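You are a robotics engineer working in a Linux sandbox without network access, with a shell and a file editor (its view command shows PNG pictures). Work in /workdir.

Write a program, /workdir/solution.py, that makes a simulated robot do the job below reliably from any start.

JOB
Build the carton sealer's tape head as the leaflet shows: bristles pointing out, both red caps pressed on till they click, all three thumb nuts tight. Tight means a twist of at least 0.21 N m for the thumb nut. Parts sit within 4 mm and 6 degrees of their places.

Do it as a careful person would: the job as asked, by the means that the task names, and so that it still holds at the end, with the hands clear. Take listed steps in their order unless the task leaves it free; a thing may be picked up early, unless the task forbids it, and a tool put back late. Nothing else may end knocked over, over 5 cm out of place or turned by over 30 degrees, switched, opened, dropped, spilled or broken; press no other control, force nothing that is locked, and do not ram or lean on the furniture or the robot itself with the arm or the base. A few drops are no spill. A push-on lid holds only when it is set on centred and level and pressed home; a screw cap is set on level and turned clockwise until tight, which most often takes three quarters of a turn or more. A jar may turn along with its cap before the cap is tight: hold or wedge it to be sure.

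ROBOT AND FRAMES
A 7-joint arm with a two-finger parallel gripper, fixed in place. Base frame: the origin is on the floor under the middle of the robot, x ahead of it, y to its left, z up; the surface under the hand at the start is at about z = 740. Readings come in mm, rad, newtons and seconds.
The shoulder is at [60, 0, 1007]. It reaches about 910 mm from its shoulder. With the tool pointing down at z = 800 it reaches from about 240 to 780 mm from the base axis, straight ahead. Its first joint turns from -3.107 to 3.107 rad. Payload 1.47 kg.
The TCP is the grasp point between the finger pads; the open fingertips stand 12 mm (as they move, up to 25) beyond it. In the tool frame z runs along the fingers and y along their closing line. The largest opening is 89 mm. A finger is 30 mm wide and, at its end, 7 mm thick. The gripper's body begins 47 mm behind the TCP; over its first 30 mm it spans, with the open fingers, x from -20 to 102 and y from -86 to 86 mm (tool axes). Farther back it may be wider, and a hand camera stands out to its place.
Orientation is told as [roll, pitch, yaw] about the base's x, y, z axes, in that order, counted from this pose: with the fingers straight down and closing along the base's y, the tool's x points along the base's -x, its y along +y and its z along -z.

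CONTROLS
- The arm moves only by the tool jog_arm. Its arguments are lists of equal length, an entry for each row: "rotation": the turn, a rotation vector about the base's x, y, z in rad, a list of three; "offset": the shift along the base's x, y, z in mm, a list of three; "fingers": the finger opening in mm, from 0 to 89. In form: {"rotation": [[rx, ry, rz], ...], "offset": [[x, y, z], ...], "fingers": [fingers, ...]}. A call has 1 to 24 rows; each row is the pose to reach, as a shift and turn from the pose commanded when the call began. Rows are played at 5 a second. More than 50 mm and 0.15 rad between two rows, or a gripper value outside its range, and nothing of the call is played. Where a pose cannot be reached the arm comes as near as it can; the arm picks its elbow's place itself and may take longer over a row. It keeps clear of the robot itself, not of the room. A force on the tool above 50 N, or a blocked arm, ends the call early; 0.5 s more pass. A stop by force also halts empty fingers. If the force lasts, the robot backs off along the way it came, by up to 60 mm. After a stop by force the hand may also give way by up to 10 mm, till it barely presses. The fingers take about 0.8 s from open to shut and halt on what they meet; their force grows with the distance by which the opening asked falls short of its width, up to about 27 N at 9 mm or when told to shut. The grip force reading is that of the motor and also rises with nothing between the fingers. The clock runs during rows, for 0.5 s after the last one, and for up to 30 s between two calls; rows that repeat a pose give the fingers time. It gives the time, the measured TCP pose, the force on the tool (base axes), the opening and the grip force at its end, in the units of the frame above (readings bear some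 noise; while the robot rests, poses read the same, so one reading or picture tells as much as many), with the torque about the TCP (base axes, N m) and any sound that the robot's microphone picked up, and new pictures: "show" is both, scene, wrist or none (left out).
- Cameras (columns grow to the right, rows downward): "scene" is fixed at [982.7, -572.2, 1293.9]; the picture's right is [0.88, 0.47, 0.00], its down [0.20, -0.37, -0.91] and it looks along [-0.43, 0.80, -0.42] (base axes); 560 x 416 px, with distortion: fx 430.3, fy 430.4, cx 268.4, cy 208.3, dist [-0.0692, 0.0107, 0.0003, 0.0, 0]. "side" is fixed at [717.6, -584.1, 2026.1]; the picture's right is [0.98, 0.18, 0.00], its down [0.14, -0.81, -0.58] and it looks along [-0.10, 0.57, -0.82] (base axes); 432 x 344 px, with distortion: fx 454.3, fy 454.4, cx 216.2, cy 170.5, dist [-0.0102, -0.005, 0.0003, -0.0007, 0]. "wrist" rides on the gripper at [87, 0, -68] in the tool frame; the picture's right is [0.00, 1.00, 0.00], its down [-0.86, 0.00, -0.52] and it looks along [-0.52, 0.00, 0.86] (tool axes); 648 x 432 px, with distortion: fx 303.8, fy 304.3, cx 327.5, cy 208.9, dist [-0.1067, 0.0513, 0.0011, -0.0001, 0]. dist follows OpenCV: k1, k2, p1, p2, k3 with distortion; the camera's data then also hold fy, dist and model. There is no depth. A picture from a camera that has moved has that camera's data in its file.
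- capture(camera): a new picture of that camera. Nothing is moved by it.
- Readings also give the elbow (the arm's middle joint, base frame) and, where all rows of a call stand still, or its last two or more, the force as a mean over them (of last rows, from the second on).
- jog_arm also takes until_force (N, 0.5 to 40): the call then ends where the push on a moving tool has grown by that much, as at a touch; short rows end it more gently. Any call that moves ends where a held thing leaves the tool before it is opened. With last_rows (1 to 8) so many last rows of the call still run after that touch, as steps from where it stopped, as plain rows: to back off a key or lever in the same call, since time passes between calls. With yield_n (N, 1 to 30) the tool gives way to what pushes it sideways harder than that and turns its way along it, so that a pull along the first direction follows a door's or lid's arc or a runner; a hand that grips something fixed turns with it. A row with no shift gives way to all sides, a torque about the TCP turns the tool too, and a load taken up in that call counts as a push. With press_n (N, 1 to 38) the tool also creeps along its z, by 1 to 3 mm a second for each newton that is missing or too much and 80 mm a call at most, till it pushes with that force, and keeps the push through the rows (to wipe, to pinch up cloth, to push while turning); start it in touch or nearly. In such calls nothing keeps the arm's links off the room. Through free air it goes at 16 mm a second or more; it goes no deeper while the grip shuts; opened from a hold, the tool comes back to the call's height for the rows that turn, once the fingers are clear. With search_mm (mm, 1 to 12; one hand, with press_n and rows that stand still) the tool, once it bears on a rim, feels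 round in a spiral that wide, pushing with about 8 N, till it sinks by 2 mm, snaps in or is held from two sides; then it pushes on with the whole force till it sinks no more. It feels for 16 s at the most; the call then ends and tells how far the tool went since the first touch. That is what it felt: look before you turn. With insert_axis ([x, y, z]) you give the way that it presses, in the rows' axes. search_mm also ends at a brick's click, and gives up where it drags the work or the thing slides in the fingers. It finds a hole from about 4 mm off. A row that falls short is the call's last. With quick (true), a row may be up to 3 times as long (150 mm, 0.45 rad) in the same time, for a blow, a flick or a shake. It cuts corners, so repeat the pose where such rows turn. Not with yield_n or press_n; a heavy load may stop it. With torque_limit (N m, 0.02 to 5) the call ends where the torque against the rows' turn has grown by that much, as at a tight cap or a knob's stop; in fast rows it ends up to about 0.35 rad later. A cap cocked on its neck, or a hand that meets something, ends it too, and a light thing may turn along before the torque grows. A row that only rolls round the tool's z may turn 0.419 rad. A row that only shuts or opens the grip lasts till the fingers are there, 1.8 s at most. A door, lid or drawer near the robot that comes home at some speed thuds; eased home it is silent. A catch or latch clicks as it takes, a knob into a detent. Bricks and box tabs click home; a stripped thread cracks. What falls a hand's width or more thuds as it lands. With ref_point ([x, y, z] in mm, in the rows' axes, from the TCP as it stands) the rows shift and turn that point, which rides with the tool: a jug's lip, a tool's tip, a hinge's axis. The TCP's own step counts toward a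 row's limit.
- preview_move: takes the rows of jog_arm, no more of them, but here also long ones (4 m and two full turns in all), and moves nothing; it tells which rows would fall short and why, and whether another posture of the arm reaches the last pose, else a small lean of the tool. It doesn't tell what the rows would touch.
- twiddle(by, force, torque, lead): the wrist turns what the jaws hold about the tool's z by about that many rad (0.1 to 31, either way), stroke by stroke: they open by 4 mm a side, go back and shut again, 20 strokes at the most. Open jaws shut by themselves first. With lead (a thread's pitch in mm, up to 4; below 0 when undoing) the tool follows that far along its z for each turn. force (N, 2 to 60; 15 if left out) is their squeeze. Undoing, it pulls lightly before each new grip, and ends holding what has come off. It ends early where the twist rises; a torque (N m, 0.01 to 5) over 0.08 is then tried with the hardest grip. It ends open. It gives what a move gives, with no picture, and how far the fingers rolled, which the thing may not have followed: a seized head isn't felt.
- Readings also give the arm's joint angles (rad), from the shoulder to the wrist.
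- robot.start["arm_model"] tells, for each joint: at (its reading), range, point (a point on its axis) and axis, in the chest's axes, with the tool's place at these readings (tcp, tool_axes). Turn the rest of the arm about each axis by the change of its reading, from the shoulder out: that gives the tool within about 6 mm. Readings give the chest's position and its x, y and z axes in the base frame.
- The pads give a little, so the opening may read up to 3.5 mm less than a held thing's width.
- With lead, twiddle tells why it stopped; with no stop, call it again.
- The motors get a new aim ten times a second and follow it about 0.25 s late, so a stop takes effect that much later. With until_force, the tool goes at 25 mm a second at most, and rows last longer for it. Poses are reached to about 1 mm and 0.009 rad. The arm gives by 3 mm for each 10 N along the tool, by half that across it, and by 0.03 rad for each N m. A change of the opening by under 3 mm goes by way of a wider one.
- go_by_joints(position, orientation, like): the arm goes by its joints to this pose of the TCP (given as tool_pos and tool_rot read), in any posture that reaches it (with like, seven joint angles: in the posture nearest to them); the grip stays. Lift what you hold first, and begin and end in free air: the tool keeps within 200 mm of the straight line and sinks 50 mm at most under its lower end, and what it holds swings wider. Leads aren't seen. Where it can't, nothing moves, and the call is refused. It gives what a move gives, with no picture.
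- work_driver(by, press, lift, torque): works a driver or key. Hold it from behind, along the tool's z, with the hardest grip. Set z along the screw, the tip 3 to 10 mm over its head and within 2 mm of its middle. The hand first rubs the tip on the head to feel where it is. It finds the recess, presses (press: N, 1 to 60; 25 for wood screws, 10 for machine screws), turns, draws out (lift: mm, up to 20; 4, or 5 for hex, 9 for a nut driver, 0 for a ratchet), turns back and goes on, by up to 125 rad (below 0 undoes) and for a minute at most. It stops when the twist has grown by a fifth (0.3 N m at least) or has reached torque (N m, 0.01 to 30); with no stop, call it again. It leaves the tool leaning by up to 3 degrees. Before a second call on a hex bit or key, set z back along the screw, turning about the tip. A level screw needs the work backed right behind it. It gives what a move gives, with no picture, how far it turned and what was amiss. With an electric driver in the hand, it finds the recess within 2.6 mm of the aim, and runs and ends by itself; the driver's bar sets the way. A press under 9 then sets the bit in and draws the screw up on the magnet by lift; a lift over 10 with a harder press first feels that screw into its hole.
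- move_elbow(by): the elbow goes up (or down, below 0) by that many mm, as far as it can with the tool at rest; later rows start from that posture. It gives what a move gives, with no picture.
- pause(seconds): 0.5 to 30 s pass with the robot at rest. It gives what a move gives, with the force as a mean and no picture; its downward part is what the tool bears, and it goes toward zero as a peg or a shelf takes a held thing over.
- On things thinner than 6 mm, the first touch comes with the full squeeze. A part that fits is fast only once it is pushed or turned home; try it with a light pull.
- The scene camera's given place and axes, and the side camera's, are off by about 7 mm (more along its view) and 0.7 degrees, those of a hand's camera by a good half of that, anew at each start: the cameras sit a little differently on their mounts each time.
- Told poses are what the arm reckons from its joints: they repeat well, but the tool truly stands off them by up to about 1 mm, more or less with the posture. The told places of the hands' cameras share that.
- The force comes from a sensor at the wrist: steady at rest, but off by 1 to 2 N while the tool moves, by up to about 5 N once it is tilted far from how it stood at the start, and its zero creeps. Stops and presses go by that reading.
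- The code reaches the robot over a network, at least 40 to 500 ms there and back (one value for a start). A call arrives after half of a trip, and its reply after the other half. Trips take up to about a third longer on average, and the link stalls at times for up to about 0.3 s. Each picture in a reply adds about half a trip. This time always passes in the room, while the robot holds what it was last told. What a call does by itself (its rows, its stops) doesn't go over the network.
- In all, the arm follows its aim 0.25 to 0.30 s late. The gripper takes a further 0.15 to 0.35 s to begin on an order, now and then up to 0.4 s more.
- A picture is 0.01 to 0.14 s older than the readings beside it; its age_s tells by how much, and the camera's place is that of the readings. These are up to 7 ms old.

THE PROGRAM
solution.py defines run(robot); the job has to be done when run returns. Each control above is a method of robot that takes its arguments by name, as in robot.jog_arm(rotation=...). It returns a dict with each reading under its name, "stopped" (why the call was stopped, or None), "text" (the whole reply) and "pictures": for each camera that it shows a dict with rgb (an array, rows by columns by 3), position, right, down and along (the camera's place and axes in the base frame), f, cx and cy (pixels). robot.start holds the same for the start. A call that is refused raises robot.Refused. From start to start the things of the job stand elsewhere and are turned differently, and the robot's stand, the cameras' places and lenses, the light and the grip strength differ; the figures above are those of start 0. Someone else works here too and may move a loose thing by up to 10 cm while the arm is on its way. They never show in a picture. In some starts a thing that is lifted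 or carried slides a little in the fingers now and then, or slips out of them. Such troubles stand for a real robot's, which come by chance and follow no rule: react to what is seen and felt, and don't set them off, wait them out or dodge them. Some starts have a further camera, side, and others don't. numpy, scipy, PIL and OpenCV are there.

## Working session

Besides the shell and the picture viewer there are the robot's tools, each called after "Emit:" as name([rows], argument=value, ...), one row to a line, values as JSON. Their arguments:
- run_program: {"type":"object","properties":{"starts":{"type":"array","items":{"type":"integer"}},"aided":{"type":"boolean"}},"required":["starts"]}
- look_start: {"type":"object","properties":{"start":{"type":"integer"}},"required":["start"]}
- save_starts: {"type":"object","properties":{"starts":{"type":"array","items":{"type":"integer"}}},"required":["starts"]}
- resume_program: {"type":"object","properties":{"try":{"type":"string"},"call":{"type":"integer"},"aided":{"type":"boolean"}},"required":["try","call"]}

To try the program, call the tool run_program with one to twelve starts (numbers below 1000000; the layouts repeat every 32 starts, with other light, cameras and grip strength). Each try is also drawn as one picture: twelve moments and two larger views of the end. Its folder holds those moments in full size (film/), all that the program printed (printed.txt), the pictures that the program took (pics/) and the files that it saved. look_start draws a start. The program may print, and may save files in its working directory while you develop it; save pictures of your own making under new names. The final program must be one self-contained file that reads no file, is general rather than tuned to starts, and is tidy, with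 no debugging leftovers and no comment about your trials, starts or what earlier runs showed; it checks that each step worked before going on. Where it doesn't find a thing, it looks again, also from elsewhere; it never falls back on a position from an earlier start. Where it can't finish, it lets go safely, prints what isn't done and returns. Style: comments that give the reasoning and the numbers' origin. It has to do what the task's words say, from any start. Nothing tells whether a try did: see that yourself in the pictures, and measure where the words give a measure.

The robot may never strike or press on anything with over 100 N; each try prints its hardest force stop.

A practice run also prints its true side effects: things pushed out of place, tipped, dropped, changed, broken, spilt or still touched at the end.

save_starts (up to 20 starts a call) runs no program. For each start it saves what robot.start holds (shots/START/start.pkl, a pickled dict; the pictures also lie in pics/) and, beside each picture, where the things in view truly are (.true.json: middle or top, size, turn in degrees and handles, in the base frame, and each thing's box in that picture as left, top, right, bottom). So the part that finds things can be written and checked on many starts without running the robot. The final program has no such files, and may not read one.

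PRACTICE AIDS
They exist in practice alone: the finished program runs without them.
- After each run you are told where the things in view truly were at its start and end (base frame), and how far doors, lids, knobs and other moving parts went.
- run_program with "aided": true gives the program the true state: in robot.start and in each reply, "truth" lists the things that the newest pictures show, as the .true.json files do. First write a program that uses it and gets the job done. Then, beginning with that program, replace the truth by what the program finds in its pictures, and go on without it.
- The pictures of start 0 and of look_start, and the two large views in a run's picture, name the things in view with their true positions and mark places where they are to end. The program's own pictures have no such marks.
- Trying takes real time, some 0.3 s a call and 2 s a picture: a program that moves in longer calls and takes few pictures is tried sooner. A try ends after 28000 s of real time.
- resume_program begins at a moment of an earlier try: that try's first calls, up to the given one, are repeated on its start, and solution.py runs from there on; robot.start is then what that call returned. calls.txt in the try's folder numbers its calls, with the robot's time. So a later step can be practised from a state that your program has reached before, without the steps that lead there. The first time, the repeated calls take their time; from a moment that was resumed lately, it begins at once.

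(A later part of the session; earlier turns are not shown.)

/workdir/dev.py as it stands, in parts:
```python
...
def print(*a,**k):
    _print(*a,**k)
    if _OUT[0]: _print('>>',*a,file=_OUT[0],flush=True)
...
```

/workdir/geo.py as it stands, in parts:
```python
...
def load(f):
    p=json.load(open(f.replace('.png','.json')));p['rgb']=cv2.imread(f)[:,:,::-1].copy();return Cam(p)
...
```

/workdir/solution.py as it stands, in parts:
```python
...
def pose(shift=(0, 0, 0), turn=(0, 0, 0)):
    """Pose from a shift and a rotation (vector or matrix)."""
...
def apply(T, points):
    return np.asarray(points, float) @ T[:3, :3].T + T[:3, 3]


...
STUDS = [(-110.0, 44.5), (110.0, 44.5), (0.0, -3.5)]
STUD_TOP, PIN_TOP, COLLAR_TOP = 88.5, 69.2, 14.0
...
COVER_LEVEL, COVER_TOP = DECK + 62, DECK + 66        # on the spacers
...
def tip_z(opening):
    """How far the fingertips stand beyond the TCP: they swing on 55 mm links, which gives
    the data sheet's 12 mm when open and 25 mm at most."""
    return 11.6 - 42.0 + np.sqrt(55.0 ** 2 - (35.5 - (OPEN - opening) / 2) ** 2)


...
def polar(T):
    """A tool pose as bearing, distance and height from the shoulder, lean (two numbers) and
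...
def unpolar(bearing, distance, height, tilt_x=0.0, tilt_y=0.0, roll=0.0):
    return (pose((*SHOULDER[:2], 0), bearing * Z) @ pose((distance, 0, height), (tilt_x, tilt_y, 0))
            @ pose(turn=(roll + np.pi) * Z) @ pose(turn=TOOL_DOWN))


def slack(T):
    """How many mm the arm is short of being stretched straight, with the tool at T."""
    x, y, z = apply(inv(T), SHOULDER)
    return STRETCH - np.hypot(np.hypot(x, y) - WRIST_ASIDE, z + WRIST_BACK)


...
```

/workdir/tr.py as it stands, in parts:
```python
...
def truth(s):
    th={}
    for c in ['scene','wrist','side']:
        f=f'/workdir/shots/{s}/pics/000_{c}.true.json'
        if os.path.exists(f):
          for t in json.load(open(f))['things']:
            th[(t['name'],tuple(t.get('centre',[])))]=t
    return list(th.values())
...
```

```bash
cd /workdir; sed -n 245,325p src/h_job.py; cat src/z_run.py
```

```text
        hand.set_fingers(0)
        show("shut", hand.opening, plan.hold.width, hand.reply["finger_force"], hand.force)  #DEV
        if abs(hand.opening - plan.hold.width) > 3.5:
            raise Trouble(f"the fingers shut to {hand.opening:.0f} mm, not {plan.hold.width:.0f}")
        # While it still rests at a known height, one picture gives its place in the fingers.
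        thing.T = plan.upright
        score = (  #DEV
        locate(thing, [hand.look()], scene.things, (2, 2, 0.3, 0.006, 0.006, 0.05))
        )  #DEV
        show("gripped", score, twist_between(plan.upright, thing.T))  #DEV
        self.load, self.held, self.plan = thing, inv(hand.T) @ thing.T, plan
        if not self.on_pin(thing, seat):
            hand.move(shifted(hand.T, LIFT * Z), 15)
            self.check_load()
        return for_seat

    def holding(self):
        if self.load is None or "left the tool" in self.hand.stopped:
            return False
        return self.hand.opening > self.plan.hold.width - 4  # the pads give by up to 3.5 mm

    def check_load(self):
        if not self.holding():
            raise Trouble("it slipped out of the fingers")

    def sight_load(self, view):
        """Finds the held part in a view. A picture tells its distance and lean less well than
        they are known from the bench, so these are only set free once it has slid."""
        thing, axes = self.load, view.hand[:3, :3]
        thing.T = before = view.hand @ self.held
        score = fit(thing, [view], self.scene.things, (0.2, 0.2, 0.2, 0.004, 0.004, 0.01), axes)
        show("  held", score, twist_between(self.held, inv(view.hand) @ thing.T))  #DEV
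        if score > 0.7 and alike(before, thing.T, 0.45, 0.012):
            if thing.shape.radius > 60:  # a long part shows its lean well, and sags
                self.held = inv(view.hand) @ thing.T
            return
        best = (score + 0.06, thing.T)  # more freedom always fits a little better
        bite = view.hand @ pose(apply(self.held, self.plan.hold.spot))
        # It can swing between the pads, and turn about a round hub or knob by which it is held.
        turns = [0.11 * step * Y for step in range(-7, 8)]
        turns += [0.05 * step * self.held[:3, 2] for step in range(-5, 6) if step and thing.shape in (ARM, COVER)]
        reaches = (20, 14) * (thing.shape is COVER) + (8, 6, 4, 3, 2, 2, 2)
        for turn in turns:
            thing.T = bite @ pose(turn=turn) @ inv(bite) @ before
            slide(thing, view, self.scene.things, 17, (axes[:, 0], axes[:, 2]), 0.007)
            score = fit(thing, [view], self.scene.things, (8, 0.5, 8, 0.02, 0.2, 0.05), axes, reaches)
            best = max(best, (score - 0.1 * norm(turn), thing.T), key=lambda pair: pair[0])
        score, thing.T = best
        show("  SLID", score, twist_between(self.held, inv(view.hand) @ thing.T))  #DEV
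        if score < 0.5:
            self.hand.note(self.robot.pause(seconds=0.5), self.hand.T)
            self.check_load()
            raise Trouble("it cannot be made out in the fingers")
        self.held = inv(view.hand) @ thing.T

    def let_go(self):
        hand = self.hand
        self.load.T, self.load = hand.T @ self.held, None
        if not hand.fingers:
            hand.set_fingers(self.plan.hold.width + LET_GO)
        hand.move(hand.T @ pose(-50 * Z), 25)

    def set_down(self):
        thing, goal = self.load, self.plan.goal
        if goal is None:
            self.sight_load(self.hand.look())
            goal = self.parking_place()
        self.travel(shifted(goal, 25 * Z) @ inv(self.held))
        held = self.held
        self.sight_load(self.hand.look())
        if not alike(held, self.held, 2, 0.04):
            goal = best_goal(thing.shape, self.plan.hold, self.held, [goal], self.scene.obstacles(but=thing))[1]
        if goal is None:
            raise Trouble("it has slid too far in the fingers")
        self.lower_to_bench(goal)

    def lower_to_bench(self, goal):
        self.hand.move(shifted(goal, 8 * Z) @ inv(self.held), 10)
        self.hand.move(shifted(goal, -0.5 * Z) @ inv(self.held), 1.5, until_force=TOUCH)
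        show("set down", twist_between(goal, self.hand.T @ self.held), self.hand.stopped[:40])  #DEV
        self.check_load()


def run(robot):
    job, to_do = Job(robot), list(SEATS)
    try:
        job.take_stock()
        while to_do:
            show("==", to_do[0].shape.name, round(job.hand.reply["time"]))  #DEV
            job.mount(to_do[0])
            del to_do[0]
        print("The tape head is built: each part was seen on its seat, the caps are pressed on, the nuts are tight.")
    except (Trouble, robot.Refused) as trouble:
        print(f"Stopped, as {trouble}. Not fitted: {', '.join(seat.shape.name for seat in to_do)}.")
    try:
        job.stand_clear()
    except (Trouble, robot.Refused) as trouble:
        print(f"The hand could not draw back all the way: {trouble}")
```

```bash
cd /workdir; cat src/f_hand.py src/g_plan.py
```

```text
# ----------------------------------------------------------------------------------------
# The arm.
# ----------------------------------------------------------------------------------------

# From the robot's arm model: the wrist lies 247 mm behind the TCP and 76 mm to the shoulder's
# side of the tool's axis, and gets at most 649 mm from the shoulder.
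WRIST_BACK, WRIST_ASIDE, STRETCH = 247.0, 76.0, 649.0
MAX_ROLL = 2.55              # the last joint ends at 3.05 rad; the elbow's drift takes the rest
ROW_MM, ROW_RAD = 45, 0.135  # nine tenths of what a row may be


class Trouble(Exception):
    """A step did not work. The message says what was seen or felt."""


def polar(T):
    """A tool pose as bearing, distance and height from the shoulder, lean (two numbers) and
    roll. At roll 0 the camera is on the far side and the last joint in mid-range."""
    offset = T[:3, 3] - SHOULDER
    R = pose(turn=-heading(offset) * Z)[:3, :3] @ T[:3, :3]
    tilt = unit(np.cross(Z, -R[:, 2])) * np.arccos(np.clip(-R[2, 2], -1, 1))
    roll = heading(pose(turn=-tilt)[:3, :3] @ R[:, 0])
    return np.array([heading(offset), norm(offset[:2]), T[2, 3], tilt[0], tilt[1], roll])


def unpolar(bearing, distance, height, tilt_x=0.0, tilt_y=0.0, roll=0.0):
    return (pose((*SHOULDER[:2], 0), bearing * Z) @ pose((distance, 0, height), (tilt_x, tilt_y, 0))
            @ pose(turn=(roll + np.pi) * Z) @ pose(turn=TOOL_DOWN))


def slack(T):
    """How many mm the arm is short of being stretched straight, with the tool at T."""
    x, y, z = apply(inv(T), SHOULDER)
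    return STRETCH - np.hypot(np.hypot(x, y) - WRIST_ASIDE, z + WRIST_BACK)


def within_reach(T, spare=6):
    """T, drawn toward the shoulder as far as the arm needs."""
    while slack(T) < spare:
        T = shifted(T, 4 * unit((SHOULDER - T[:3, 3]) * [1, 1, 0]))
    return T


def eased(way, row_mm=ROW_MM):
    """Poses for the rows along way(0..1), with a gentle first and last row."""
    rates = 12 * np.array([twist_between(way(t), way(t + 1 / 12)) for t in np.arange(12) / 12])
    rows = max(max(norm(rate[:3]) / row_mm, norm(rate[3:]) / ROW_RAD) for rate in rates)
    shares = np.cumsum([0.4] + [1] * int(np.ceil(rows - 0.8)) + [0.4] if rows > 0.4 else [1])
    return [way(share / shares[-1]) for share in shares]


def straight(A, B, row_mm=ROW_MM):
    twist = twist_between(A, B)
    return eased(lambda t: nudged(A, t * twist), row_mm)


def swing(A, B):
    """Round the shoulder, so that the roll never passes the last joint's end."""
    a, b = polar(A), polar(B)
    return eased(lambda t: unpolar(*(a + t * (b - a))))


def alike(A, B, mm, rad):
    twist = twist_between(A, B)
    return norm(twist[:3]) < mm and norm(twist[3:]) < rad


class Hand:
    """Moves the tool and keeps track of its pose T. The told pose is rounded to the joints'
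    encoder steps, about 1 mm, so the pose that was aimed at is kept as long as they agree."""

    def __init__(self, robot):
        self.robot, self.camera, self.fingers, self.sounds = robot, Camera(), OPEN, ""
        self.note(robot.start)
        self.mounts = [inv(self.told) @ View(robot.start["pictures"]["wrist"], OPEN, self.camera).told]
        self.camera.learn_mount(self.mounts)

    def note(self, reply, aim=None):
        """Takes in a reply. Returns whether the tool got to its aim."""
        self.reply, self.opening, self.stopped = reply, reply["opening"], reply.get("stopped") or ""
        self.force = np.array(reply["ft_force"])  #DEV
        self.told = pose(reply["tool_pos"], Rotation.from_euler("xyz", reply["tool_rot"]).as_matrix() @ TOOL_DOWN)
        self.sounds += str(reply.get("heard") or "")
        arrived = aim is not None and not self.stopped and alike(self.told, aim, 8, 0.04)
        self.T = aim if arrived and alike(self.told, aim, 2, 0.015) else self.told
        return arrived

    def play(self, poses, fingers=None, **options):
        """Moves through the poses, a row each, and returns whether it got to the last."""
        fingers = [float(opening) for opening in fingers or [self.fingers] * len(poses)]
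        self.fingers = fingers[-1]
        for first in range(0, len(poses), 24):
            rows = np.array([twist_between(self.T, T) for T in poses[first:first + 24]])
            reply = self.robot.jog_arm(offset=rows[:, :3].tolist(), rotation=rows[:, 3:].tolist(),
                                       fingers=fingers[first:first + 24], **options)
            if not self.note(reply, poses[first + len(rows) - 1]):
                return False
        return True

    def move(self, T, row_mm=ROW_MM, **options):
        return self.play(straight(self.T, T, row_mm), **options)

    def set_fingers(self, opening):
        self.play([self.T], [opening])

    def look(self):
        reply = self.robot.capture(camera="wrist")
        self.sounds += str(reply.get("heard") or "")
        view = View(reply["pictures"]["wrist"], self.opening, self.camera)
        self.mounts.append(inv(self.told) @ view.told)
        self.T = view.hand  # the camera's place is told more finely than the tool's
        return view

    def twisted(self):
        """Whether the upper arm has twisted, as it does bit by bit in rows until the first joint
        runs into its end, or the last joint is near its end."""
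        joints = self.reply["joint angles"]
        return abs(joints[2]) > 0.6 or abs(joints[6]) > MAX_ROLL + 0.1

    def go_elbow_up(self, T):
        """Goes to T by the joints, into the posture that polar() reckons with."""
        bearing, *_, roll = polar(T)
        angles = Rotation.from_matrix(T[:3, :3] @ TOOL_DOWN).as_euler("xyz")
        try:
            return self.note(self.robot.go_by_joints(position=T[:3, 3].tolist(), orientation=angles.tolist(),
                                                     like=[bearing, 0, 0, 2.1, 0, 1, -roll]), T)
        except self.robot.Refused:
            return False


# ----------------------------------------------------------------------------------------
# Grips.
# ----------------------------------------------------------------------------------------

# spot: where the pads bite. width: the part's width there. depth: how far the fingertips go
# past the spot. across: the closing line, or None on a round section.
Hold = collections.namedtuple("Hold", "spot width depth across", defaults=[None])
HOLDS = {
    ARM: [Hold((0, 0, 48), 22, 12)],
    # Only near its ends do the fingers fit between the pins and hubs round the link bar's seat.
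    LINK: [Hold((x, 0, 3.4), 15.8, 2.4, Y) for x in (-67, 67, -33, 33, 0)] + [Hold((0, 0, 3.4), 6.8, 5, Z)],
    # Across its thickness the brush is held by one end, beside the bristles.
    BRUSH: [Hold((0, 0, 50), 43.8, 10, X), Hold((0, 0, 30), 60, 5, Z),
            *(Hold((x, 0, 46), 14, 12, Y) for x in (-26, 26))],
    RUBBER: [Hold((0, 0, 38), 36, 12)],
    CAP: [Hold((0, 0, 8), 17.8, 5)],
    GUIDE: [Hold((0, 0, 42), 22, 12)],
    BRASS: [Hold((0, 0, 42), 25.4, 12)],
    SPACER: [Hold((0, 0, 51), 17.7, 11)],
    COVER: [Hold((0, 47.5, 22.5), 21.6, 11)],
    NUT: [Hold((0, 0, 10), 29.2, 3.5)],
}
for roller in (*TUBES, CAP, NUT):  # one that has rolled against something is taken by its ends
    HOLDS[roller].append(Hold((0, 0, roller.height / 2), roller.height, 6, Z))
# For a part that has fallen between other things: shallow holds all along it.
SPARE_HOLDS = {
    ARM: [*(Hold((0, 0, z), 22, 4) for z in (25, 40, 55)),
          *(Hold((AXLE_X, 0, z), 7.8, 5) for z in (30, 55)),
          *(Hold((x, 0, 4), 24, 3, Y) for x in (30, 70)),
          *(Hold((x, y, 4), 8, 3, Z) for x in (30, 72) for y in (-6, 6))],
    BRUSH: [*(Hold((0, y, z), 43.8, 4, X) for y in (-4, 4) for z in (5, 30, 55)),
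            *(Hold((x, 0, 30), 60, 2, Z) for x in (-16, 16))],
    LINK: [Hold((x, 0, 3.4), width, 2.4, way) for x in (-78, -50, 50, 78) for width, way in ((15.8, Y), (6.8, Z))],
    COVER: [Hold((x, y, 2), 3.9, 12, Z) for x, y in ((-113, 20), (113, 20), (-60, 50), (60, 50), (0, -50))],
    **{roller: [Hold((0, 0, z), HOLDS[roller][0].width, 3) for z in (6, roller.height / 2, roller.height - 6)]
       for roller in (*TUBES, CAP, NUT)},
}
TURNS = np.radians(np.arange(0, 360, 15))
TILTS = np.radians([0] + [side * tilt for tilt in (2.5, 5, 12, 25, 35, 45, 55, 62) for side in (1, -1)])
# Kinds of grip: in the pads' middle; near their edge; any that gets the part out of where it lies.
SOUND, MAKESHIFT, RESCUE = range(3)
LAST_LOOK = 60.0  # the hand stops this far short of a part for a picture
LET_GO = 6.0      # the fingers open by this much to let go, clear of the pads' 3.5 mm of give
MOST_FALL = 13.0  # slanting fingers can't quite set a low part down; from this height it stays as it is
LIFT = 28.0       # a part is drawn straight up by this much, which takes it off a peg of the board


class Plan:
    """upright: the part's pose, chosen among its flips. pick: the tool's pose. opening: of the
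    fingers on their way in. held: the part's pose in them. goal: where it is to be let go."""

    def __init__(self, hold, upright, pick, opening):
        self.hold, self.upright, self.pick, self.opening = hold, upright, pick, opening
        self.held, self.goal = inv(pick) @ upright, None
    put = property(lambda self: self.pick if self.goal is None else self.goal @ inv(self.held))  #DEV


def bites(hold, height, x, z, kind):
    """Where the spot may lie on the pads, as (beside their middle, behind their tips), for the
    tool axes x and z. A leaning pad bites with its low corner, which stays 1 mm above the thing's
    underside; the spot is at the given height over that."""
    usual = np.clip(-20 * x[2], -11, 11) if height < 20 else -8 * x[2]
    for aside in {SOUND: (usual,), MAKESHIFT: (-12.5, -8, 8, 12.5), RESCUE: (-11, 0, 11)}[kind]:
        depth = min(hold.depth, (height - 1 - 15.5 * abs(x[2]) - aside * x[2]) / max(-z[2], 0.1))
        if depth > min(3 if kind == SOUND else 2, hold.depth - 0.1):
            yield aside, depth


def closing_lines(hold, T, standing, kind):
    """The directions in which the fingers can close on a hold of a part at T, without leaning far."""
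    if hold.across is not None:
        lines = [side * T[:3, :3] @ hold.across for side in (-1, 1)]
    elif standing:
        angles = heading(apply(T, hold.spot) - SHOULDER) + TURNS
        lines = [unit(np.cross(T[:3, 2], (np.cos(angle), np.sin(angle), 0))) for angle in angles]
    else:
        level, turns = unit(np.cross(T[:3, 2], Z)), (-0.6, -0.3, 0, 0.3, 0.6) if kind == RESCUE else (0,)
        lines = [apply(pose(turn=turn * T[:3, 2]), side * level) for side in (-1, 1) for turn in turns]
    return [y for y in lines if abs(y[2]) < {SOUND: 0.35, MAKESHIFT: 0.6, RESCUE: 0.8}[kind]]


def grips(thing, kind):
    """All the ways to take a thing, as (hold, its pose, the tool's pose)."""
    floor = apply(thing.T, thing.shape.hull)[:, 2].min()
    uprights = [thing.T @ flip for flip in thing.shape.flips if (thing.T @ flip)[2, 2] > -0.5] or [thing.T]
    for T, hold in itertools.product(uprights, HOLDS[thing.shape] + SPARE_HOLDS[thing.shape] * (kind == RESCUE)):
        standing, spot = abs(T[2, 2]) > 0.8, apply(T, hold.spot)
        for y, tilt in itertools.product(closing_lines(hold, T, standing, kind), TILTS):
            z = apply(pose(turn=tilt * y), -np.sign(T[2, 2]) * T[:3, 2] if standing else unit(y[2] * y - Z))
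            x = np.cross(y, z)
            if thing.shape.round:  # its x is taken to point away from the hand, as it points down when it lies
                own_y = unit(np.cross(T[:3, 2], z + 1e-4 * x))
                T = pose(T[:3, 3], np.c_[np.cross(own_y, T[:3, 2]), own_y, T[:3, 2]])
            for aside, depth in bites(hold, spot[2] - floor, x, z, kind):
                yield hold, T, pose(spot, np.c_[x, y, z]) @ pose((-aside, 0, depth - tip_z(hold.width)))


def fingertip_height(T, opening):
    """How far the fingers stay above the bench."""
    return min(apply(T, solid.hull)[:, 2].min() for solid in finger_solids(round(opening))) - BENCH


def screened(thing, T, points):
    """Whether any of the points stands between the thing and the camera of a tool at T."""
    sight = apply(T, CAMERA_PLACE) - thing.middle
    along = np.clip((points - thing.middle) @ sight / (sight @ sight), 0.1, 1)
    return bool((np.linalg.norm(points - thing.middle - along[:, None] * sight, axis=1) < 8).any())


def strain(T, rise=LIFT):
    """How awkward a tool pose is for the arm, there and so many mm above; inf if too much."""
    _, distance, _, sideways, inward, roll = polar(T)
    least = min(slack(T), slack(shifted(T, rise * Z)))
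    folded = distance + WRIST_BACK * np.sin(inward) < 185 or inward > 0.8
    if least < 3 or folded or abs(roll) + 0.9 * abs(sideways) > MAX_ROLL:
        return np.inf
    return 0.1 * roll ** 2 + 5 * sideways ** 2 + 3 * abs(inward) + 12 / least


def crowding(T, opening, points):
    """How tight things are round the hand at T and on its way there; inf if it would touch them."""
    if fingertip_height(T, opening) <= 0 or (gap := clearance(T, opening, points)) <= 0.5:
        return np.inf
    gap = min(gap, clearance(T @ pose(-35 * Z), opening, points))
    return 12 / (gap + 1.5) if gap > 0.5 else np.inf


def best_goal(shape, hold, held, goals, points, rise=LIFT):
    """The easiest of the goals for a part as it is held, as (cost, goal). It comes down from rise
    above. Where the fingertips would meet the bench first, the goal is raised."""
    options = []
    for goal in goals:
        fall = max(0.0, 0.5 - fingertip_height(goal @ inv(held), hold.width))
        if fall < MOST_FALL:
            options.append((fall / 3 + strain(shifted(goal, fall * Z) @ inv(held), rise), shifted(goal, fall * Z)))
    drop = drop_of(shape) * Z
    return cheapest(options, lambda goal: crowding(shifted(goal, drop) @ inv(held), hold.width + LET_GO, points))


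def plan_move(thing, goals, points, hand, kind, rise=LIFT, most_tilt=np.inf):
    """The easiest way to bring a thing to one of the goals in a single grip, or None. A rescue
    needs no goal. most_tilt bounds the angle between fingers and thing."""

    def further_cost(plan):
        cost = crowding(plan.pick, plan.opening, points)
        if cost == np.inf or clearance(plan.pick, plan.hold.width + LET_GO, own) < 0.5:
            return np.inf
        cost += sum(2 * screened(thing, plan.pick @ pose(-back * Z), points) for back in (0, LAST_LOOK))
        if kind == RESCUE:
            return cost
        key = (plan.held.round(2) + 0.0).tobytes()
        if key not in puts:
            puts[key] = best_goal(thing.shape, plan.hold, plan.held, goals, points, rise)
        plan.goal = puts[key][1]
        return cost + puts[key][0]

    plans, puts, own, roll = [], {}, apply(thing.T, thing.shape.skin), polar(hand)[5]
    for hold, upright, pick in grips(thing, kind):
        held = inv(pick) @ upright
        if np.pi - lean(held) < most_tilt and (cost := strain(pick)) < np.inf:
            # Weight that hangs beside the grip should bear on a pad's face, not twist between the pads.
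            lever = abs(held[0, :3] @ ((thing.shape.middle - hold.spot) * [1, 1, kind == RESCUE]))
            cost += 0.2 * abs(polar(pick)[5] - roll) + lever / 18 + (kind != SOUND) * abs(apply(held, hold.spot)[0]) / 4
            cost += 3 * sum(alike(pick, earlier, 10, 0.5) for earlier in thing.tried)  # these didn't get it away
            plans += [(cost + risk, Plan(hold, upright, pick, hold.width + spare)) for spare, risk in ((18, 0), (8, 1))]
    return cheapest(plans, further_cost)[1]


def cheapest(options, further_cost):
    """The cheapest of some (cost, option), counting in a cost that is slow to work out."""
    best = (np.inf, None)
    for cost, option in sorted(options, key=lambda pair: pair[0]):
        if cost < best[0]:
            best = min(best, (cost + further_cost(option), option), key=lambda pair: pair[0])
    return best


def drop_of(shape):
    """How far above its seat a part is let go. The link bar slides the last of the way down its
    pins by itself, as a finger would otherwise open against a stop pin."""
    return 5.0 if shape is LINK else 0.0
```

```bash
cd /workdir; cat src/a_geom.py; cat mkres.py; cat ed.py; cat build.py; cat lg.sh
```

```text
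"""Builds the carton sealer's tape head as its leaflet shows.

The wrist camera surveys the bench and is calibrated on the side plate. Every part has a small
solid model, which is placed roughly by its colour and then finely by its edges. The parts go on
in the leaflet's order, each in the same way: plan a grip that clears its neighbours at both
ends, look again from close by, take it, line it up in a picture that shows both it and the
head, feel it onto its pin, and look whether it sits. The caps are pressed till they click; the
nuts are run down and then tried with a measured twist. After any setback the hand is freed,
the bench is searched afresh and the step is begun again.
"""

import collections
import functools
import itertools

import cv2
import numpy as np
from numpy.linalg import inv
from scipy import ndimage
from scipy.optimize import least_squares
from scipy.spatial import ConvexHull
from scipy.spatial.transform import Rotation

# ----------------------------------------------------------------------------------------
# Poses: 4 x 4 matrices, mm and rad.
# ----------------------------------------------------------------------------------------

BENCH = 740.0                           # height of the bench top, from the robot's data sheet
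X, Y, Z = np.eye(3)
TOOL_DOWN = np.diag([-1.0, 1.0, -1.0])  # the tool's axes at roll = pitch = yaw = 0


def pose(shift=(0, 0, 0), turn=(0, 0, 0)):
    """Pose from a shift and a rotation (vector or matrix)."""
    T = np.eye(4)
    turn = np.asarray(turn, float)
    T[:3, :3] = turn if turn.ndim == 2 else cv2.Rodrigues(turn)[0]
    T[:3, 3] = shift
    return T


def apply(T, points):
    return np.asarray(points, float) @ T[:3, :3].T + T[:3, 3]


def rotvec(T):
    return Rotation.from_matrix(T[:3, :3]).as_rotvec()


def shifted(T, shift):
    return pose(shift) @ T


def nudged(T, twist):
    """T shifted by twist[:3] and turned about its own origin by twist[3:], in outer axes."""
    return pose(T[:3, 3] + twist[:3], pose(turn=twist[3:])[:3, :3] @ T[:3, :3])


def twist_between(A, B):
    """The twist with which nudged() takes A to B."""
    return np.r_[B[:3, 3] - A[:3, 3], rotvec(B[:3, :3] @ A[:3, :3].T)]


def norm(v):
    return float(np.linalg.norm(v))


def unit(v):
    return v / np.maximum(np.linalg.norm(v, axis=-1, keepdims=True), 1e-9)


def heading(v):
    return float(np.arctan2(v[1], v[0]))


def lean(T):
    """Angle between a pose's z axis and the vertical."""
    return float(np.arccos(np.clip(T[2, 2], -1, 1)))


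# ----------------------------------------------------------------------------------------
# Solids. Every thing is a few upright cylinders and convex prisms. The same solids give the
# outlines to look for, what hides what, and the clearance of the hand.
# ----------------------------------------------------------------------------------------

EDGE_STEP = 2.0  # mm between edge samples: about 4 px in a close picture


def line(a, b):
    """Samples of a straight edge as rows of point and tangent, kept off its corners."""
    a, b = np.asarray(a, float), np.asarray(b, float)
    count = int(np.clip(norm(b - a) / EDGE_STEP, 2, 60))
    t = np.linspace(0, 1, count + 2)[1:-1, None]
    return np.c_[a + t * (b - a), np.tile(unit(b - a), (count, 1))]


def circle(x, y, z, radius):
    t = np.linspace(0, 2 * np.pi, 4 * max(4, int(2.4 * radius / EDGE_STEP)), endpoint=False)
    cos, sin = np.cos(t), np.sin(t)
    return np.c_[x + radius * cos, y + radius * sin, z + 0 * t, -sin, cos, 0 * t]


def outline(corners, z):
    return np.vstack([line((*a, z), (*b, z)) for a, b in zip(corners, np.roll(corners, -1, 0))])


def rectangle(x0, x1, y0, y1):
    return [(x0, y0), (x1, y0), (x1, y1), (x0, y1)]


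def span_inside(start, rate):
    """Range of t in which start + rate * t <= 0 holds in every column."""
    t = -start / np.where(np.abs(rate) < 1e-9, 1e-9, rate)
    falling = rate <= -1e-9
    return np.where(falling, t, -np.inf).max(1), np.where(falling, np.inf, t).min(1)


class Block:
    """The convex hull of some points."""

    def __init__(self, points, colour=None):
        self.hull, self.colour = np.array(points, float), colour
        hull = ConvexHull(self.hull)
        faces = np.unique(hull.equations.round(6) + 0.0, axis=0)
        self.normals, self.levels, self.triangles = faces[:, :3], -faces[:, 3], self.hull[hull.simplices]

    def distance(self, points):
        """Distance to the farthest face plane: exact off a face, too small off a corner."""
        return (points @ self.normals.T - self.levels).max(1)

    def crossing(self, eye, rays, grow):
        return span_inside(self.normals @ eye - self.levels - grow, rays @ self.normals.T)

    def skin(self, step):
        """Points all over the surface, about a step apart."""
        points = []
        for a, b, c in self.triangles:
            u, v = np.meshgrid(*[np.linspace(0, 1, int(2 * norm(end - a) / step) + 2) for end in (b, c)])
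            points.append(a + np.c_[u[u + v <= 1], v[u + v <= 1]] @ [b - a, c - a])
        points = np.vstack([self.hull] + points)
        return points[np.unique((points / step).round().astype(int), axis=0, return_index=True)[1]]


class Prism(Block):
    def __init__(self, corners, z0, z1, colour):
        super().__init__([(*c, z) for z in (z0, z1) for c in corners], colour)
        self.corners, self.z0, self.z1 = np.array(corners, float), z0, z1

    def edges(self):
        uprights = [line((*c, self.z0), (*c, self.z1)) for c in self.corners]
        return np.vstack([outline(self.corners, self.z0), outline(self.corners, self.z1)] + uprights)


class Cylinder:
    def __init__(self, x, y, radius, z0, z1, colour):
        self.centre, self.radius = np.array([x, y], float), radius
        self.z0, self.z1, self.colour = z0, z1, colour
        self.rims = np.vstack([circle(x, y, z, radius) for z in (z0, z1)])
        self.hull = self.rims[:, :3]

    def distance(self, points):
        beside = np.linalg.norm(points[:, :2] - self.centre, axis=1) - self.radius
        return np.max([beside, self.z0 - points[:, 2], points[:, 2] - self.z1], axis=0)

    def crossing(self, eye, rays, grow):
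        enter, leave = span_inside(np.array([eye[2] - self.z1, self.z0 - eye[2]]) - grow, rays[:, 2:] * [1, -1])
        off = eye[:2] - self.centre
        a, b = (rays[:, :2] ** 2).sum(1) + 1e-9, rays[:, :2] @ off
        root = np.sqrt(np.maximum(b * b - a * (off @ off - (self.radius + grow) ** 2), 0))
        return np.maximum(enter, (-b - root) / a), np.minimum(leave, (-b + root) / a)

    def skin(self, step):
        heights = np.linspace(self.z0, self.z1, int((self.z1 - self.z0) / step) + 2)
        return np.vstack([circle(*self.centre, z, self.radius)[::2, :3] for z in heights])

    def contour(self, eye):
        """Its outline as the eye sees it. The rims count only where they are part of that, as
        elsewhere their chamfers show two edges. Of a bare pin only the flanks count."""
        off, rims = eye[:2] - self.centre, self.rims
        mantle_shows = (rims[:, :2] - self.centre) @ off > self.radius ** 2
        end_shows = np.where(rims[:, 2] == self.z1, eye[2] > self.z1, eye[2] < self.z0)
        edges = [rims[(mantle_shows != end_shows) & (self.colour is not None)]]
        if norm(off) > 1.5 * self.radius:
            for angle in heading(off) + np.arccos(self.radius / norm(off)) * np.array([-1, 1]):
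                foot = self.centre + self.radius * np.array([np.cos(angle), np.sin(angle)])
                edges.append(line((*foot, self.z0), (*foot, self.z1)))
        return np.vstack(edges)


def box(x0, x1, y0, y1, z0, z1, colour=None):
    return Prism(rectangle(x0, x1, y0, y1), z0, z1, colour)


def surface_samples(solids, count, dice):
    """Random points on the solids' surfaces, evenly spread, and the normals there."""
    hulls = [ConvexHull(solid.hull) for solid in solids]
    triangles = np.vstack([hull.points[hull.simplices] for hull in hulls])
    areas = np.linalg.norm(np.cross(triangles[:, 1] - triangles[:, 0], triangles[:, 2] - triangles[:, 0]), axis=1)
    picks = dice.choice(len(areas), count, p=areas / areas.sum())
    points = np.einsum("ni,nij->nj", dice.dirichlet((1, 1, 1), count), triangles[picks])
    return points, np.vstack([hull.equations[:, :3] for hull in hulls])[picks]


def hidden_by(solids, T, eye, points, grow):
    """Which points lie behind the solids at pose T, these being grown by so many mm."""
    back = inv(T)
    eye, points = apply(back, eye), apply(back, points)
    hidden = np.zeros(len(points), bool)
    for solid in solids:
        enter, leave = solid.crossing(eye, points - eye, grow)
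        hidden |= np.maximum(enter, 0) < np.minimum(leave, 1)
    return hidden

"""mkres(j, first, last): writes res.py (python3 build.py res.py), which goes on from that state at seat first"""
from cases import *
import base64,zlib
def mkres(j,first,last):
    st=dump(j);st['last']={s.name:p for s,p in j.scene.last_seen.items()};b=base64.b64encode(zlib.compress(pickle.dumps(st))).decode()
    open('/workdir/res.py','w').write(f'''
def run(robot):
    import base64,zlib,pickle
    st=pickle.loads(zlib.decompress(base64.b64decode("{b}")));SH={{s.name:s for g in INVENTORY for s in g}}
    robot.start=dict(robot.pause(seconds=.5),pictures=robot.capture(camera='wrist')['pictures']);j=Job(robot);S=j.scene
    for n,T,m in st['things']: S.things.append(Thing(SH[n],T));S.things[-1].mounted=m
    S.fallen={{SH[n] for n in st['fallen']}};S.last_seen={{SH[n]:p for n,p in st['last'].items()}};S.top,S.mat,S.wood=np.unpackbits(st['maps'])[:3*S.top.size].reshape(3,*S.top.shape)>0
    j.plate,j.arms=S.things[st['plate']],[S.things[i] for i in st['arms']];j.hand.camera.__dict__.update(st['cam'])
    j.look_again(SEATS[{first}],False)
    for seat in SEATS[{first}:{last}]:
        show("==", seat.shape.name, round(j.hand.reply["time"]));j.mount(seat)
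    j.stand_clear()
''')
def sub(f,a,b,n=1):
    f='/workdir/'+f; s=open(f).read(); assert a in s,(f,a); assert n!=1 or s.count(a)==1,('many',a); open(f,'w').write(s.replace(a,b))
import glob,sys
src=''.join(open(f).read() for f in sorted(glob.glob('/workdir/src/*.py')))
if 'final' in sys.argv: src=''.join(l for l in src.splitlines(True) if not l.rstrip().endswith('#DEV'))
else:
    for a in sys.argv[1:]: src+='\n'+open(a).read()
    src+=open('/workdir/dev.py').read()
compile(src,'s','exec');open('/workdir/solution.py','w').write(src);print(src.count('\n'),'lines')
#!/bin/bash
# lg.sh run from to [exclude-regex]
awk -v a=$2 -v b=$3 '{ if ($1+0>0) n=$1+0; if (n>=a && n<=b) print }' /workdir/runs/$1/log.txt | grep -v -E "${4:-   arm|zzzz}" | cut -c1-150
```

```bash
cd /workdir; ls runs | tail -30; ls runs/016_start108; cat runs/016_start108/printed.txt; grep -n -i twiddle runs/016_start108/calls.txt | cut -c1-300; ls runs/018* ; grep -n twiddle runs/018*/log.txt | cut -c1-250
```

```text
014_start61
014_start63
015_src
015_start57
015_start59
015_start64
015_start65
015_start66
015_start67
015_start68
015_start69
015_start76
015_start78
015_start87
015_start90
016_src
016_start108
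016_start70
016_start71
016_start72
016_start73
016_start74
016_start75
016_start77
016_start79
016_start80
016_start83
016_start94
017_start94
018_start108
calls.txt
film
film.png
pics
printed.txt
solution.py
cover plate: it slipped out of the fingers
thumb nut: stands up to 0.31 N m
thumb nut: it has not come tight
thumb nut: stands up to 0.33 N m
thumb nut: stopped in row 16: the held thing left the tool; the commanded pose is now the measured one
thumb nut: stands up to 0.40 N m
The tape head is built: each part was seen on its seat, the caps are pressed on, the nuts are tight.
296:296 889.9 s twiddle
298:298 952.6 s twiddle
300:300 989.0 s twiddle
319:319 1092.3 s twiddle
321:321 1155.9 s twiddle
323:323 1217.5 s twiddle
325:325 1221.3 s twiddle
335:335 1235.8 s twiddle
345:345 1287.8 s twiddle
371:371 1382.9 s twiddle
405:405 1534.0 s twiddle
407:407 1599.0 s twiddle
409:409 1636.2 s twiddle
calls.txt
film
film.png
pics
printed.txt
solution.pygrep: runs/018*/log.txt: No such file or directory
```

```bash
cd /workdir; cat fin.py; cat tr.py; export OMP_NUM_THREADS=1; cat > /tmp/far.py <<'E'
import sys; sys.path.insert(0,'/workdir')
import json,glob,numpy as np
exec(open('/workdir/solution.py').read())
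for s in range(32):
    fs=glob.glob(f'/workdir/shots/{s}/pics/*.true.json')+glob.glob(f'/workdir/shots/{s}/*.true.json')
    pl=None
    for f in fs:
        d=json.load(open(f))
        L=d if isinstance(d,list) else d.get('things',d)
        for t in L:
            if 'side plate' in json.dumps(t)[:80]: pl=t
    if s==0: print(pl)
E
python3 /tmp/far.py
```

```text
"""for runs of the final build (no log): stock(d) -> job after take_stock (cached); pics(d) -> {call: file}; view(j,d,call,opening)"""
from snap import *
def pics(d):
    C=[int(l.split()[0]) for l in open(d+'/calls.txt') if 'capture' in l];F=sorted(glob.glob(d+'/pics/*_wrist.png'),key=lambda f:int(os.path.basename(f).split('_')[0]))
    return dict(zip([0]+C,F))
def view(j,d,c,op=OPEN): return View(pic(pics(d)[c]),op,j.hand.camera)
def stock(d):
    if not os.path.exists(d+'/stock.pkl'):
        class R: start=dict(tool_pos=[500,0,1000],tool_rot=[0,0,3.14],opening=89,ft_force=[0,0,0],stopped=None);start['joint angles']=[0]*7;start['pictures']=dict(wrist=pic('/workdir/start0/pics/000_wrist.png'))
        j=Job(R);cam=j.hand.camera;cam.mount=shifted(MOUNT,(-.45,0,.25));cam.learn_mount=lambda m:None;it=iter(sorted(pics(d))[1:]);o=lib._OUT[0];lib._OUT[0]=open('/dev/null','w')
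        j.views_from=lambda P:[view(j,d,next(it)) for _ in P];j.untwist=lambda T:None;j.take_stock();del cam.learn_mount;lib._OUT[0]=o
        pickle.dump(dump(j),open(d+'/stock.pkl','wb'))
    import snap;snap._ST[d]={0:pickle.load(open(d+'/stock.pkl','rb'))};V0=snap.Views;snap.Views=lambda *a:None
    j=state(d,0)[0];snap.Views=V0;return j
def build(j,n):
    "puts the first n seats' parts on (nearest-first is not reproduced: fix the loose ones by hand)"
    for seat in SEATS[:n]:
        t=j.scene.loose(seat.shape)[0];t.T=j.goals(seat)[0];t.mounted=True
        if t.shape is ARM: j.arms.append(t)
if __name__=='__main__':
    for d in sys.argv[1:]: j=stock(d);print(d,[s.name for s in j.scene.missing(sum(INVENTORY,[]))],sorted(pics(d))[13:])
import pickle,json,os
def truth(s):
    th={}
    for c in ['scene','wrist','side']:
        f=f'/workdir/shots/{s}/pics/000_{c}.true.json'
        if os.path.exists(f):
          for t in json.load(open(f))['things']:
            th[(t['name'],tuple(t.get('centre',[])))]=t
    return list(th.values())
def start(s): return pickle.load(open(f'/workdir/shots/{s}/start.pkl','rb'))
{'name': 'tape head side plate', 'centre': [521.0, 367.0, 784.0], 'size': [250.0, 123.0, 89.0], 'yaw': 122.0, 'tilt': 0, 'foot_top_z': [740.0, 829.0], 'box': [253, 187, 304, 254]}
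```

```bash
cd /workdir; cat runs/018_start108/printed.txt | cut -c1-600; tail -40 runs/018_start108/solution.py; sed -n 305,375p runs/016_start108/calls.txt | tr '\n' ';'
```

```text
{'tool_pos': [617.9, 450.3, 848.8], 'tool_rot': [-0.005, 0.042, 1.988], 'ft_force': [0.4, -0.4, -0.8], 'wrist_torque': [0.07, 0.04, 0.01], 'opening': 37.6, 'fingers rolled': None, 'stopped': None}
{'tool_pos': [619.0, 450.8, 849.6], 'tool_rot': [-0.01, 0.04, 1.986], 'ft_force': [8.0, 5.0, -0.8], 'wrist_torque': [0.15, -0.05, 0.01], 'opening': 29.2, 'fingers rolled': 0.0, 'stopped': 'the wrist has no room to roll'}
{'tool_pos': [616.6, 449.2, 858.4], 'tool_rot': [-0.004, 0.044, 1.988], 'ft_force': [0.3, -0.5, -0.8], 'wrist_torque': [0.08, 0.04, 0.01], 'opening': 45.2, 'fingers rolled': None, 'stopped': None}
def run(robot):
    def brief(r): print({k:r.get(k) for k in ('tool_pos','tool_rot','ft_force','wrist_torque','opening','fingers rolled','stopped')})
    brief(robot.start)
    robot.capture(camera='wrist')
    r=robot.twiddle(by=31,lead=1.25,torque=0.3);brief(r)
    robot.capture(camera='wrist')
    r=robot.jog_arm(offset=[[0,0,30]],rotation=[[0,0,0]],fingers=[45]);brief(r)
    robot.capture(camera='wrist')
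305 996.4 s jog_arm;306 996.7 s capture;307 1003.9 s jog_arm;308 1004.2 s capture;309 1012.3 s jog_arm;310 1014.5 s jog_arm;311 1014.7 s capture;312 1016.5 s jog_arm;313 1020.8 s jog_arm;314 1021.0 s capture;315 1022.8 s jog_arm;316 1023.0 s capture;317 1026.5 s jog_arm;318 1027.7 s jog_arm;319 1092.3 s twiddle;320 1093.8 s jog_arm;321 1155.9 s twiddle;322 1157.3 s jog_arm;323 1217.5 s twiddle;324 1219.3 s jog_arm;325 1221.3 s twiddle;326 1222.9 s jog_arm;327 1224.5 s jog_arm;328 1225.7 s jog_arm;329 1226.9 s jog_arm;330 1228.1 s jog_arm;331 1229.3 s jog_arm;332 1230.5 s jog_arm;333 1231.7 s jog_arm;334 1234.1 s jog_arm;335 1235.8 s twiddle;336 1237.6 s jog_arm;337 1239.2 s jog_arm;338 1240.6 s jog_arm;339 1241.8 s jog_arm;340 1243.0 s jog_arm;341 1244.2 s jog_arm;342 1245.4 s jog_arm;343 1246.6 s jog_arm;344 1248.0 s jog_arm;345 1287.8 s twiddle;346 1289.3 s jog_arm;347 1290.9 s jog_arm;348 1292.1 s jog_arm;349 1293.3 s jog_arm;350 1294.5 s jog_arm;351 1295.7 s jog_arm;352 1296.9 s jog_arm;353 1298.1 s jog_arm;354 1299.5 s jog_arm;355 1301.1 s jog_arm;356 1301.3 s capture;357 1303.3 s jog_arm;358 1305.4 s jog_arm;359 1305.7 s capture;360 1307.9 s jog_arm;361 1308.2 s capture;362 1310.4 s jog_arm;363 1310.7 s capture;364 1320.7 s jog_arm;365 1321.0 s capture;366 1327.0 s jog_arm;367 1331.0 s jog_arm;368 1332.9 s jog_arm;369 1333.2 s capture;370 1334.8 s jog_arm;371 1382.9 s twiddle;372 1384.6 s jog_arm;373 1386.0 s jog_arm;374 1387.2 s jog_arm;375 1388.6 s jog_arm;
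```

```bash
cd /workdir; export OMP_NUM_THREADS=1; cat > /tmp/far.py <<'E'
import sys; sys.path.insert(0,'/workdir')
import json,glob,numpy as np
from tr import truth
exec(open('/workdir/solution.py').read())
for s in range(32):
    pl=[t for t in truth(s) if 'side plate' in t['name']][0]
    T=pose((*pl['centre'][:2],740),np.radians(pl['yaw'])*Z)
    out=[]
    for st in STUDS:
        p=apply(T,(*st,COVER_TOP)); b,d,h,*_=polar(pose(p))
        out.append((round(d),round(slack(unpolar(b,d,h+31))),round(slack(unpolar(b,d,h+31+STUD_TOP-COVER_TOP+20)))))
    print(s,pl['centre'][:2],pl['yaw'],sorted(out)[-2:], sorted(out)[0][0])
print(COVER_TOP,STUD_TOP,tip_z(29.2))
E
python3 /tmp/far.py
```

```text
0 [521.0, 367.0] 122.0 [(569, 149, 142), (593, 125, 119)] 543
1 [502.0, 373.0] 124.0 [(558, 160, 153), (582, 136, 129)] 533
2 [519.0, 21.0] -90.0 [(511, 205, 198), (520, 197, 189)] 456
3 [484.0, -65.0] -95.0 [(480, 236, 228), (492, 224, 216)] 425
4 [531.0, -114.0] 34.0 [(487, 229, 221), (538, 180, 172)] 381
5 [582.0, 215.0] -50.0 [(586, 132, 125), (647, 72, 66)] 561
6 [497.0, -113.0] -106.0 [(505, 211, 203), (510, 206, 198)] 448
7 [544.0, -68.0] -92.0 [(534, 183, 176), (554, 163, 156)] 485
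8 [521.0, -150.0] -97.0 [(521, 196, 189), (558, 159, 152)] 481
9 [568.0, -95.0] -70.0 [(514, 203, 195), (615, 103, 97)] 513
10 [469.0, 78.0] 89.0 [(412, 302, 292), (420, 295, 285)] 364
11 [539.0, -10.0] 10.0 [(480, 236, 228), (582, 136, 129)] 363
12 [573.0, 343.0] 45.0 [(618, 101, 94), (719, 0, -5)] 501
13 [476.0, 376.0] -48.0 [(615, 103, 97), (615, 103, 97)] 557
14 [634.0, 185.0] 142.0 [(606, 112, 106), (639, 80, 74)] 509
15 [548.0, -129.0] -90.0 [(533, 184, 177), (584, 134, 127)] 501
16 [569.0, 289.0] 146.0 [(588, 130, 123), (606, 112, 106)] 503
17 [489.0, -70.0] -170.0 [(434, 282, 272), (553, 164, 157)] 354
18 [591.0, -27.0] -89.0 [(580, 138, 131), (593, 125, 118)] 528
19 [476.0, 26.0] -91.0 [(466, 250, 241), (482, 234, 226)] 413
20 [483.0, 13.0] 174.0 [(424, 291, 281), (529, 188, 180)] 310
21 [524.0, -150.0] -90.0 [(510, 207, 199), (571, 147, 140)] 484
22 [553.0, 19.0] -84.0 [(542, 175, 168), (555, 162, 155)] 490
23 [391.0, 364.0] -49.0 [(536, 182, 174), (559, 159, 152)] 489
24 [514.0, -70.0] -87.0 [(494, 222, 214), (535, 183, 175)] 456
25 [447.0, 360.0] -44.0 [(578, 140, 133), (589, 129, 122)] 525
26 [527.0, -129.0] 51.0 [(488, 229, 220), (502, 215, 207)] 408
27 [483.0, 3.0] -83.0 [(469, 247, 238), (491, 225, 217)] 420
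28 [474.0, 0.0] -90.0 [(472, 244, 236), (472, 244, 236)] 410
29 [551.0, -48.0] -66.0 [(492, 224, 216), (591, 127, 120)] 490
30 [579.0, -61.0] -102.0 [(568, 150, 142), (587, 131, 125)] 519
31 [484.0, -118.0] -87.0 [(463, 253, 244), (525, 192, 184)] 437
74.0 88.5 24.314166355707187
```

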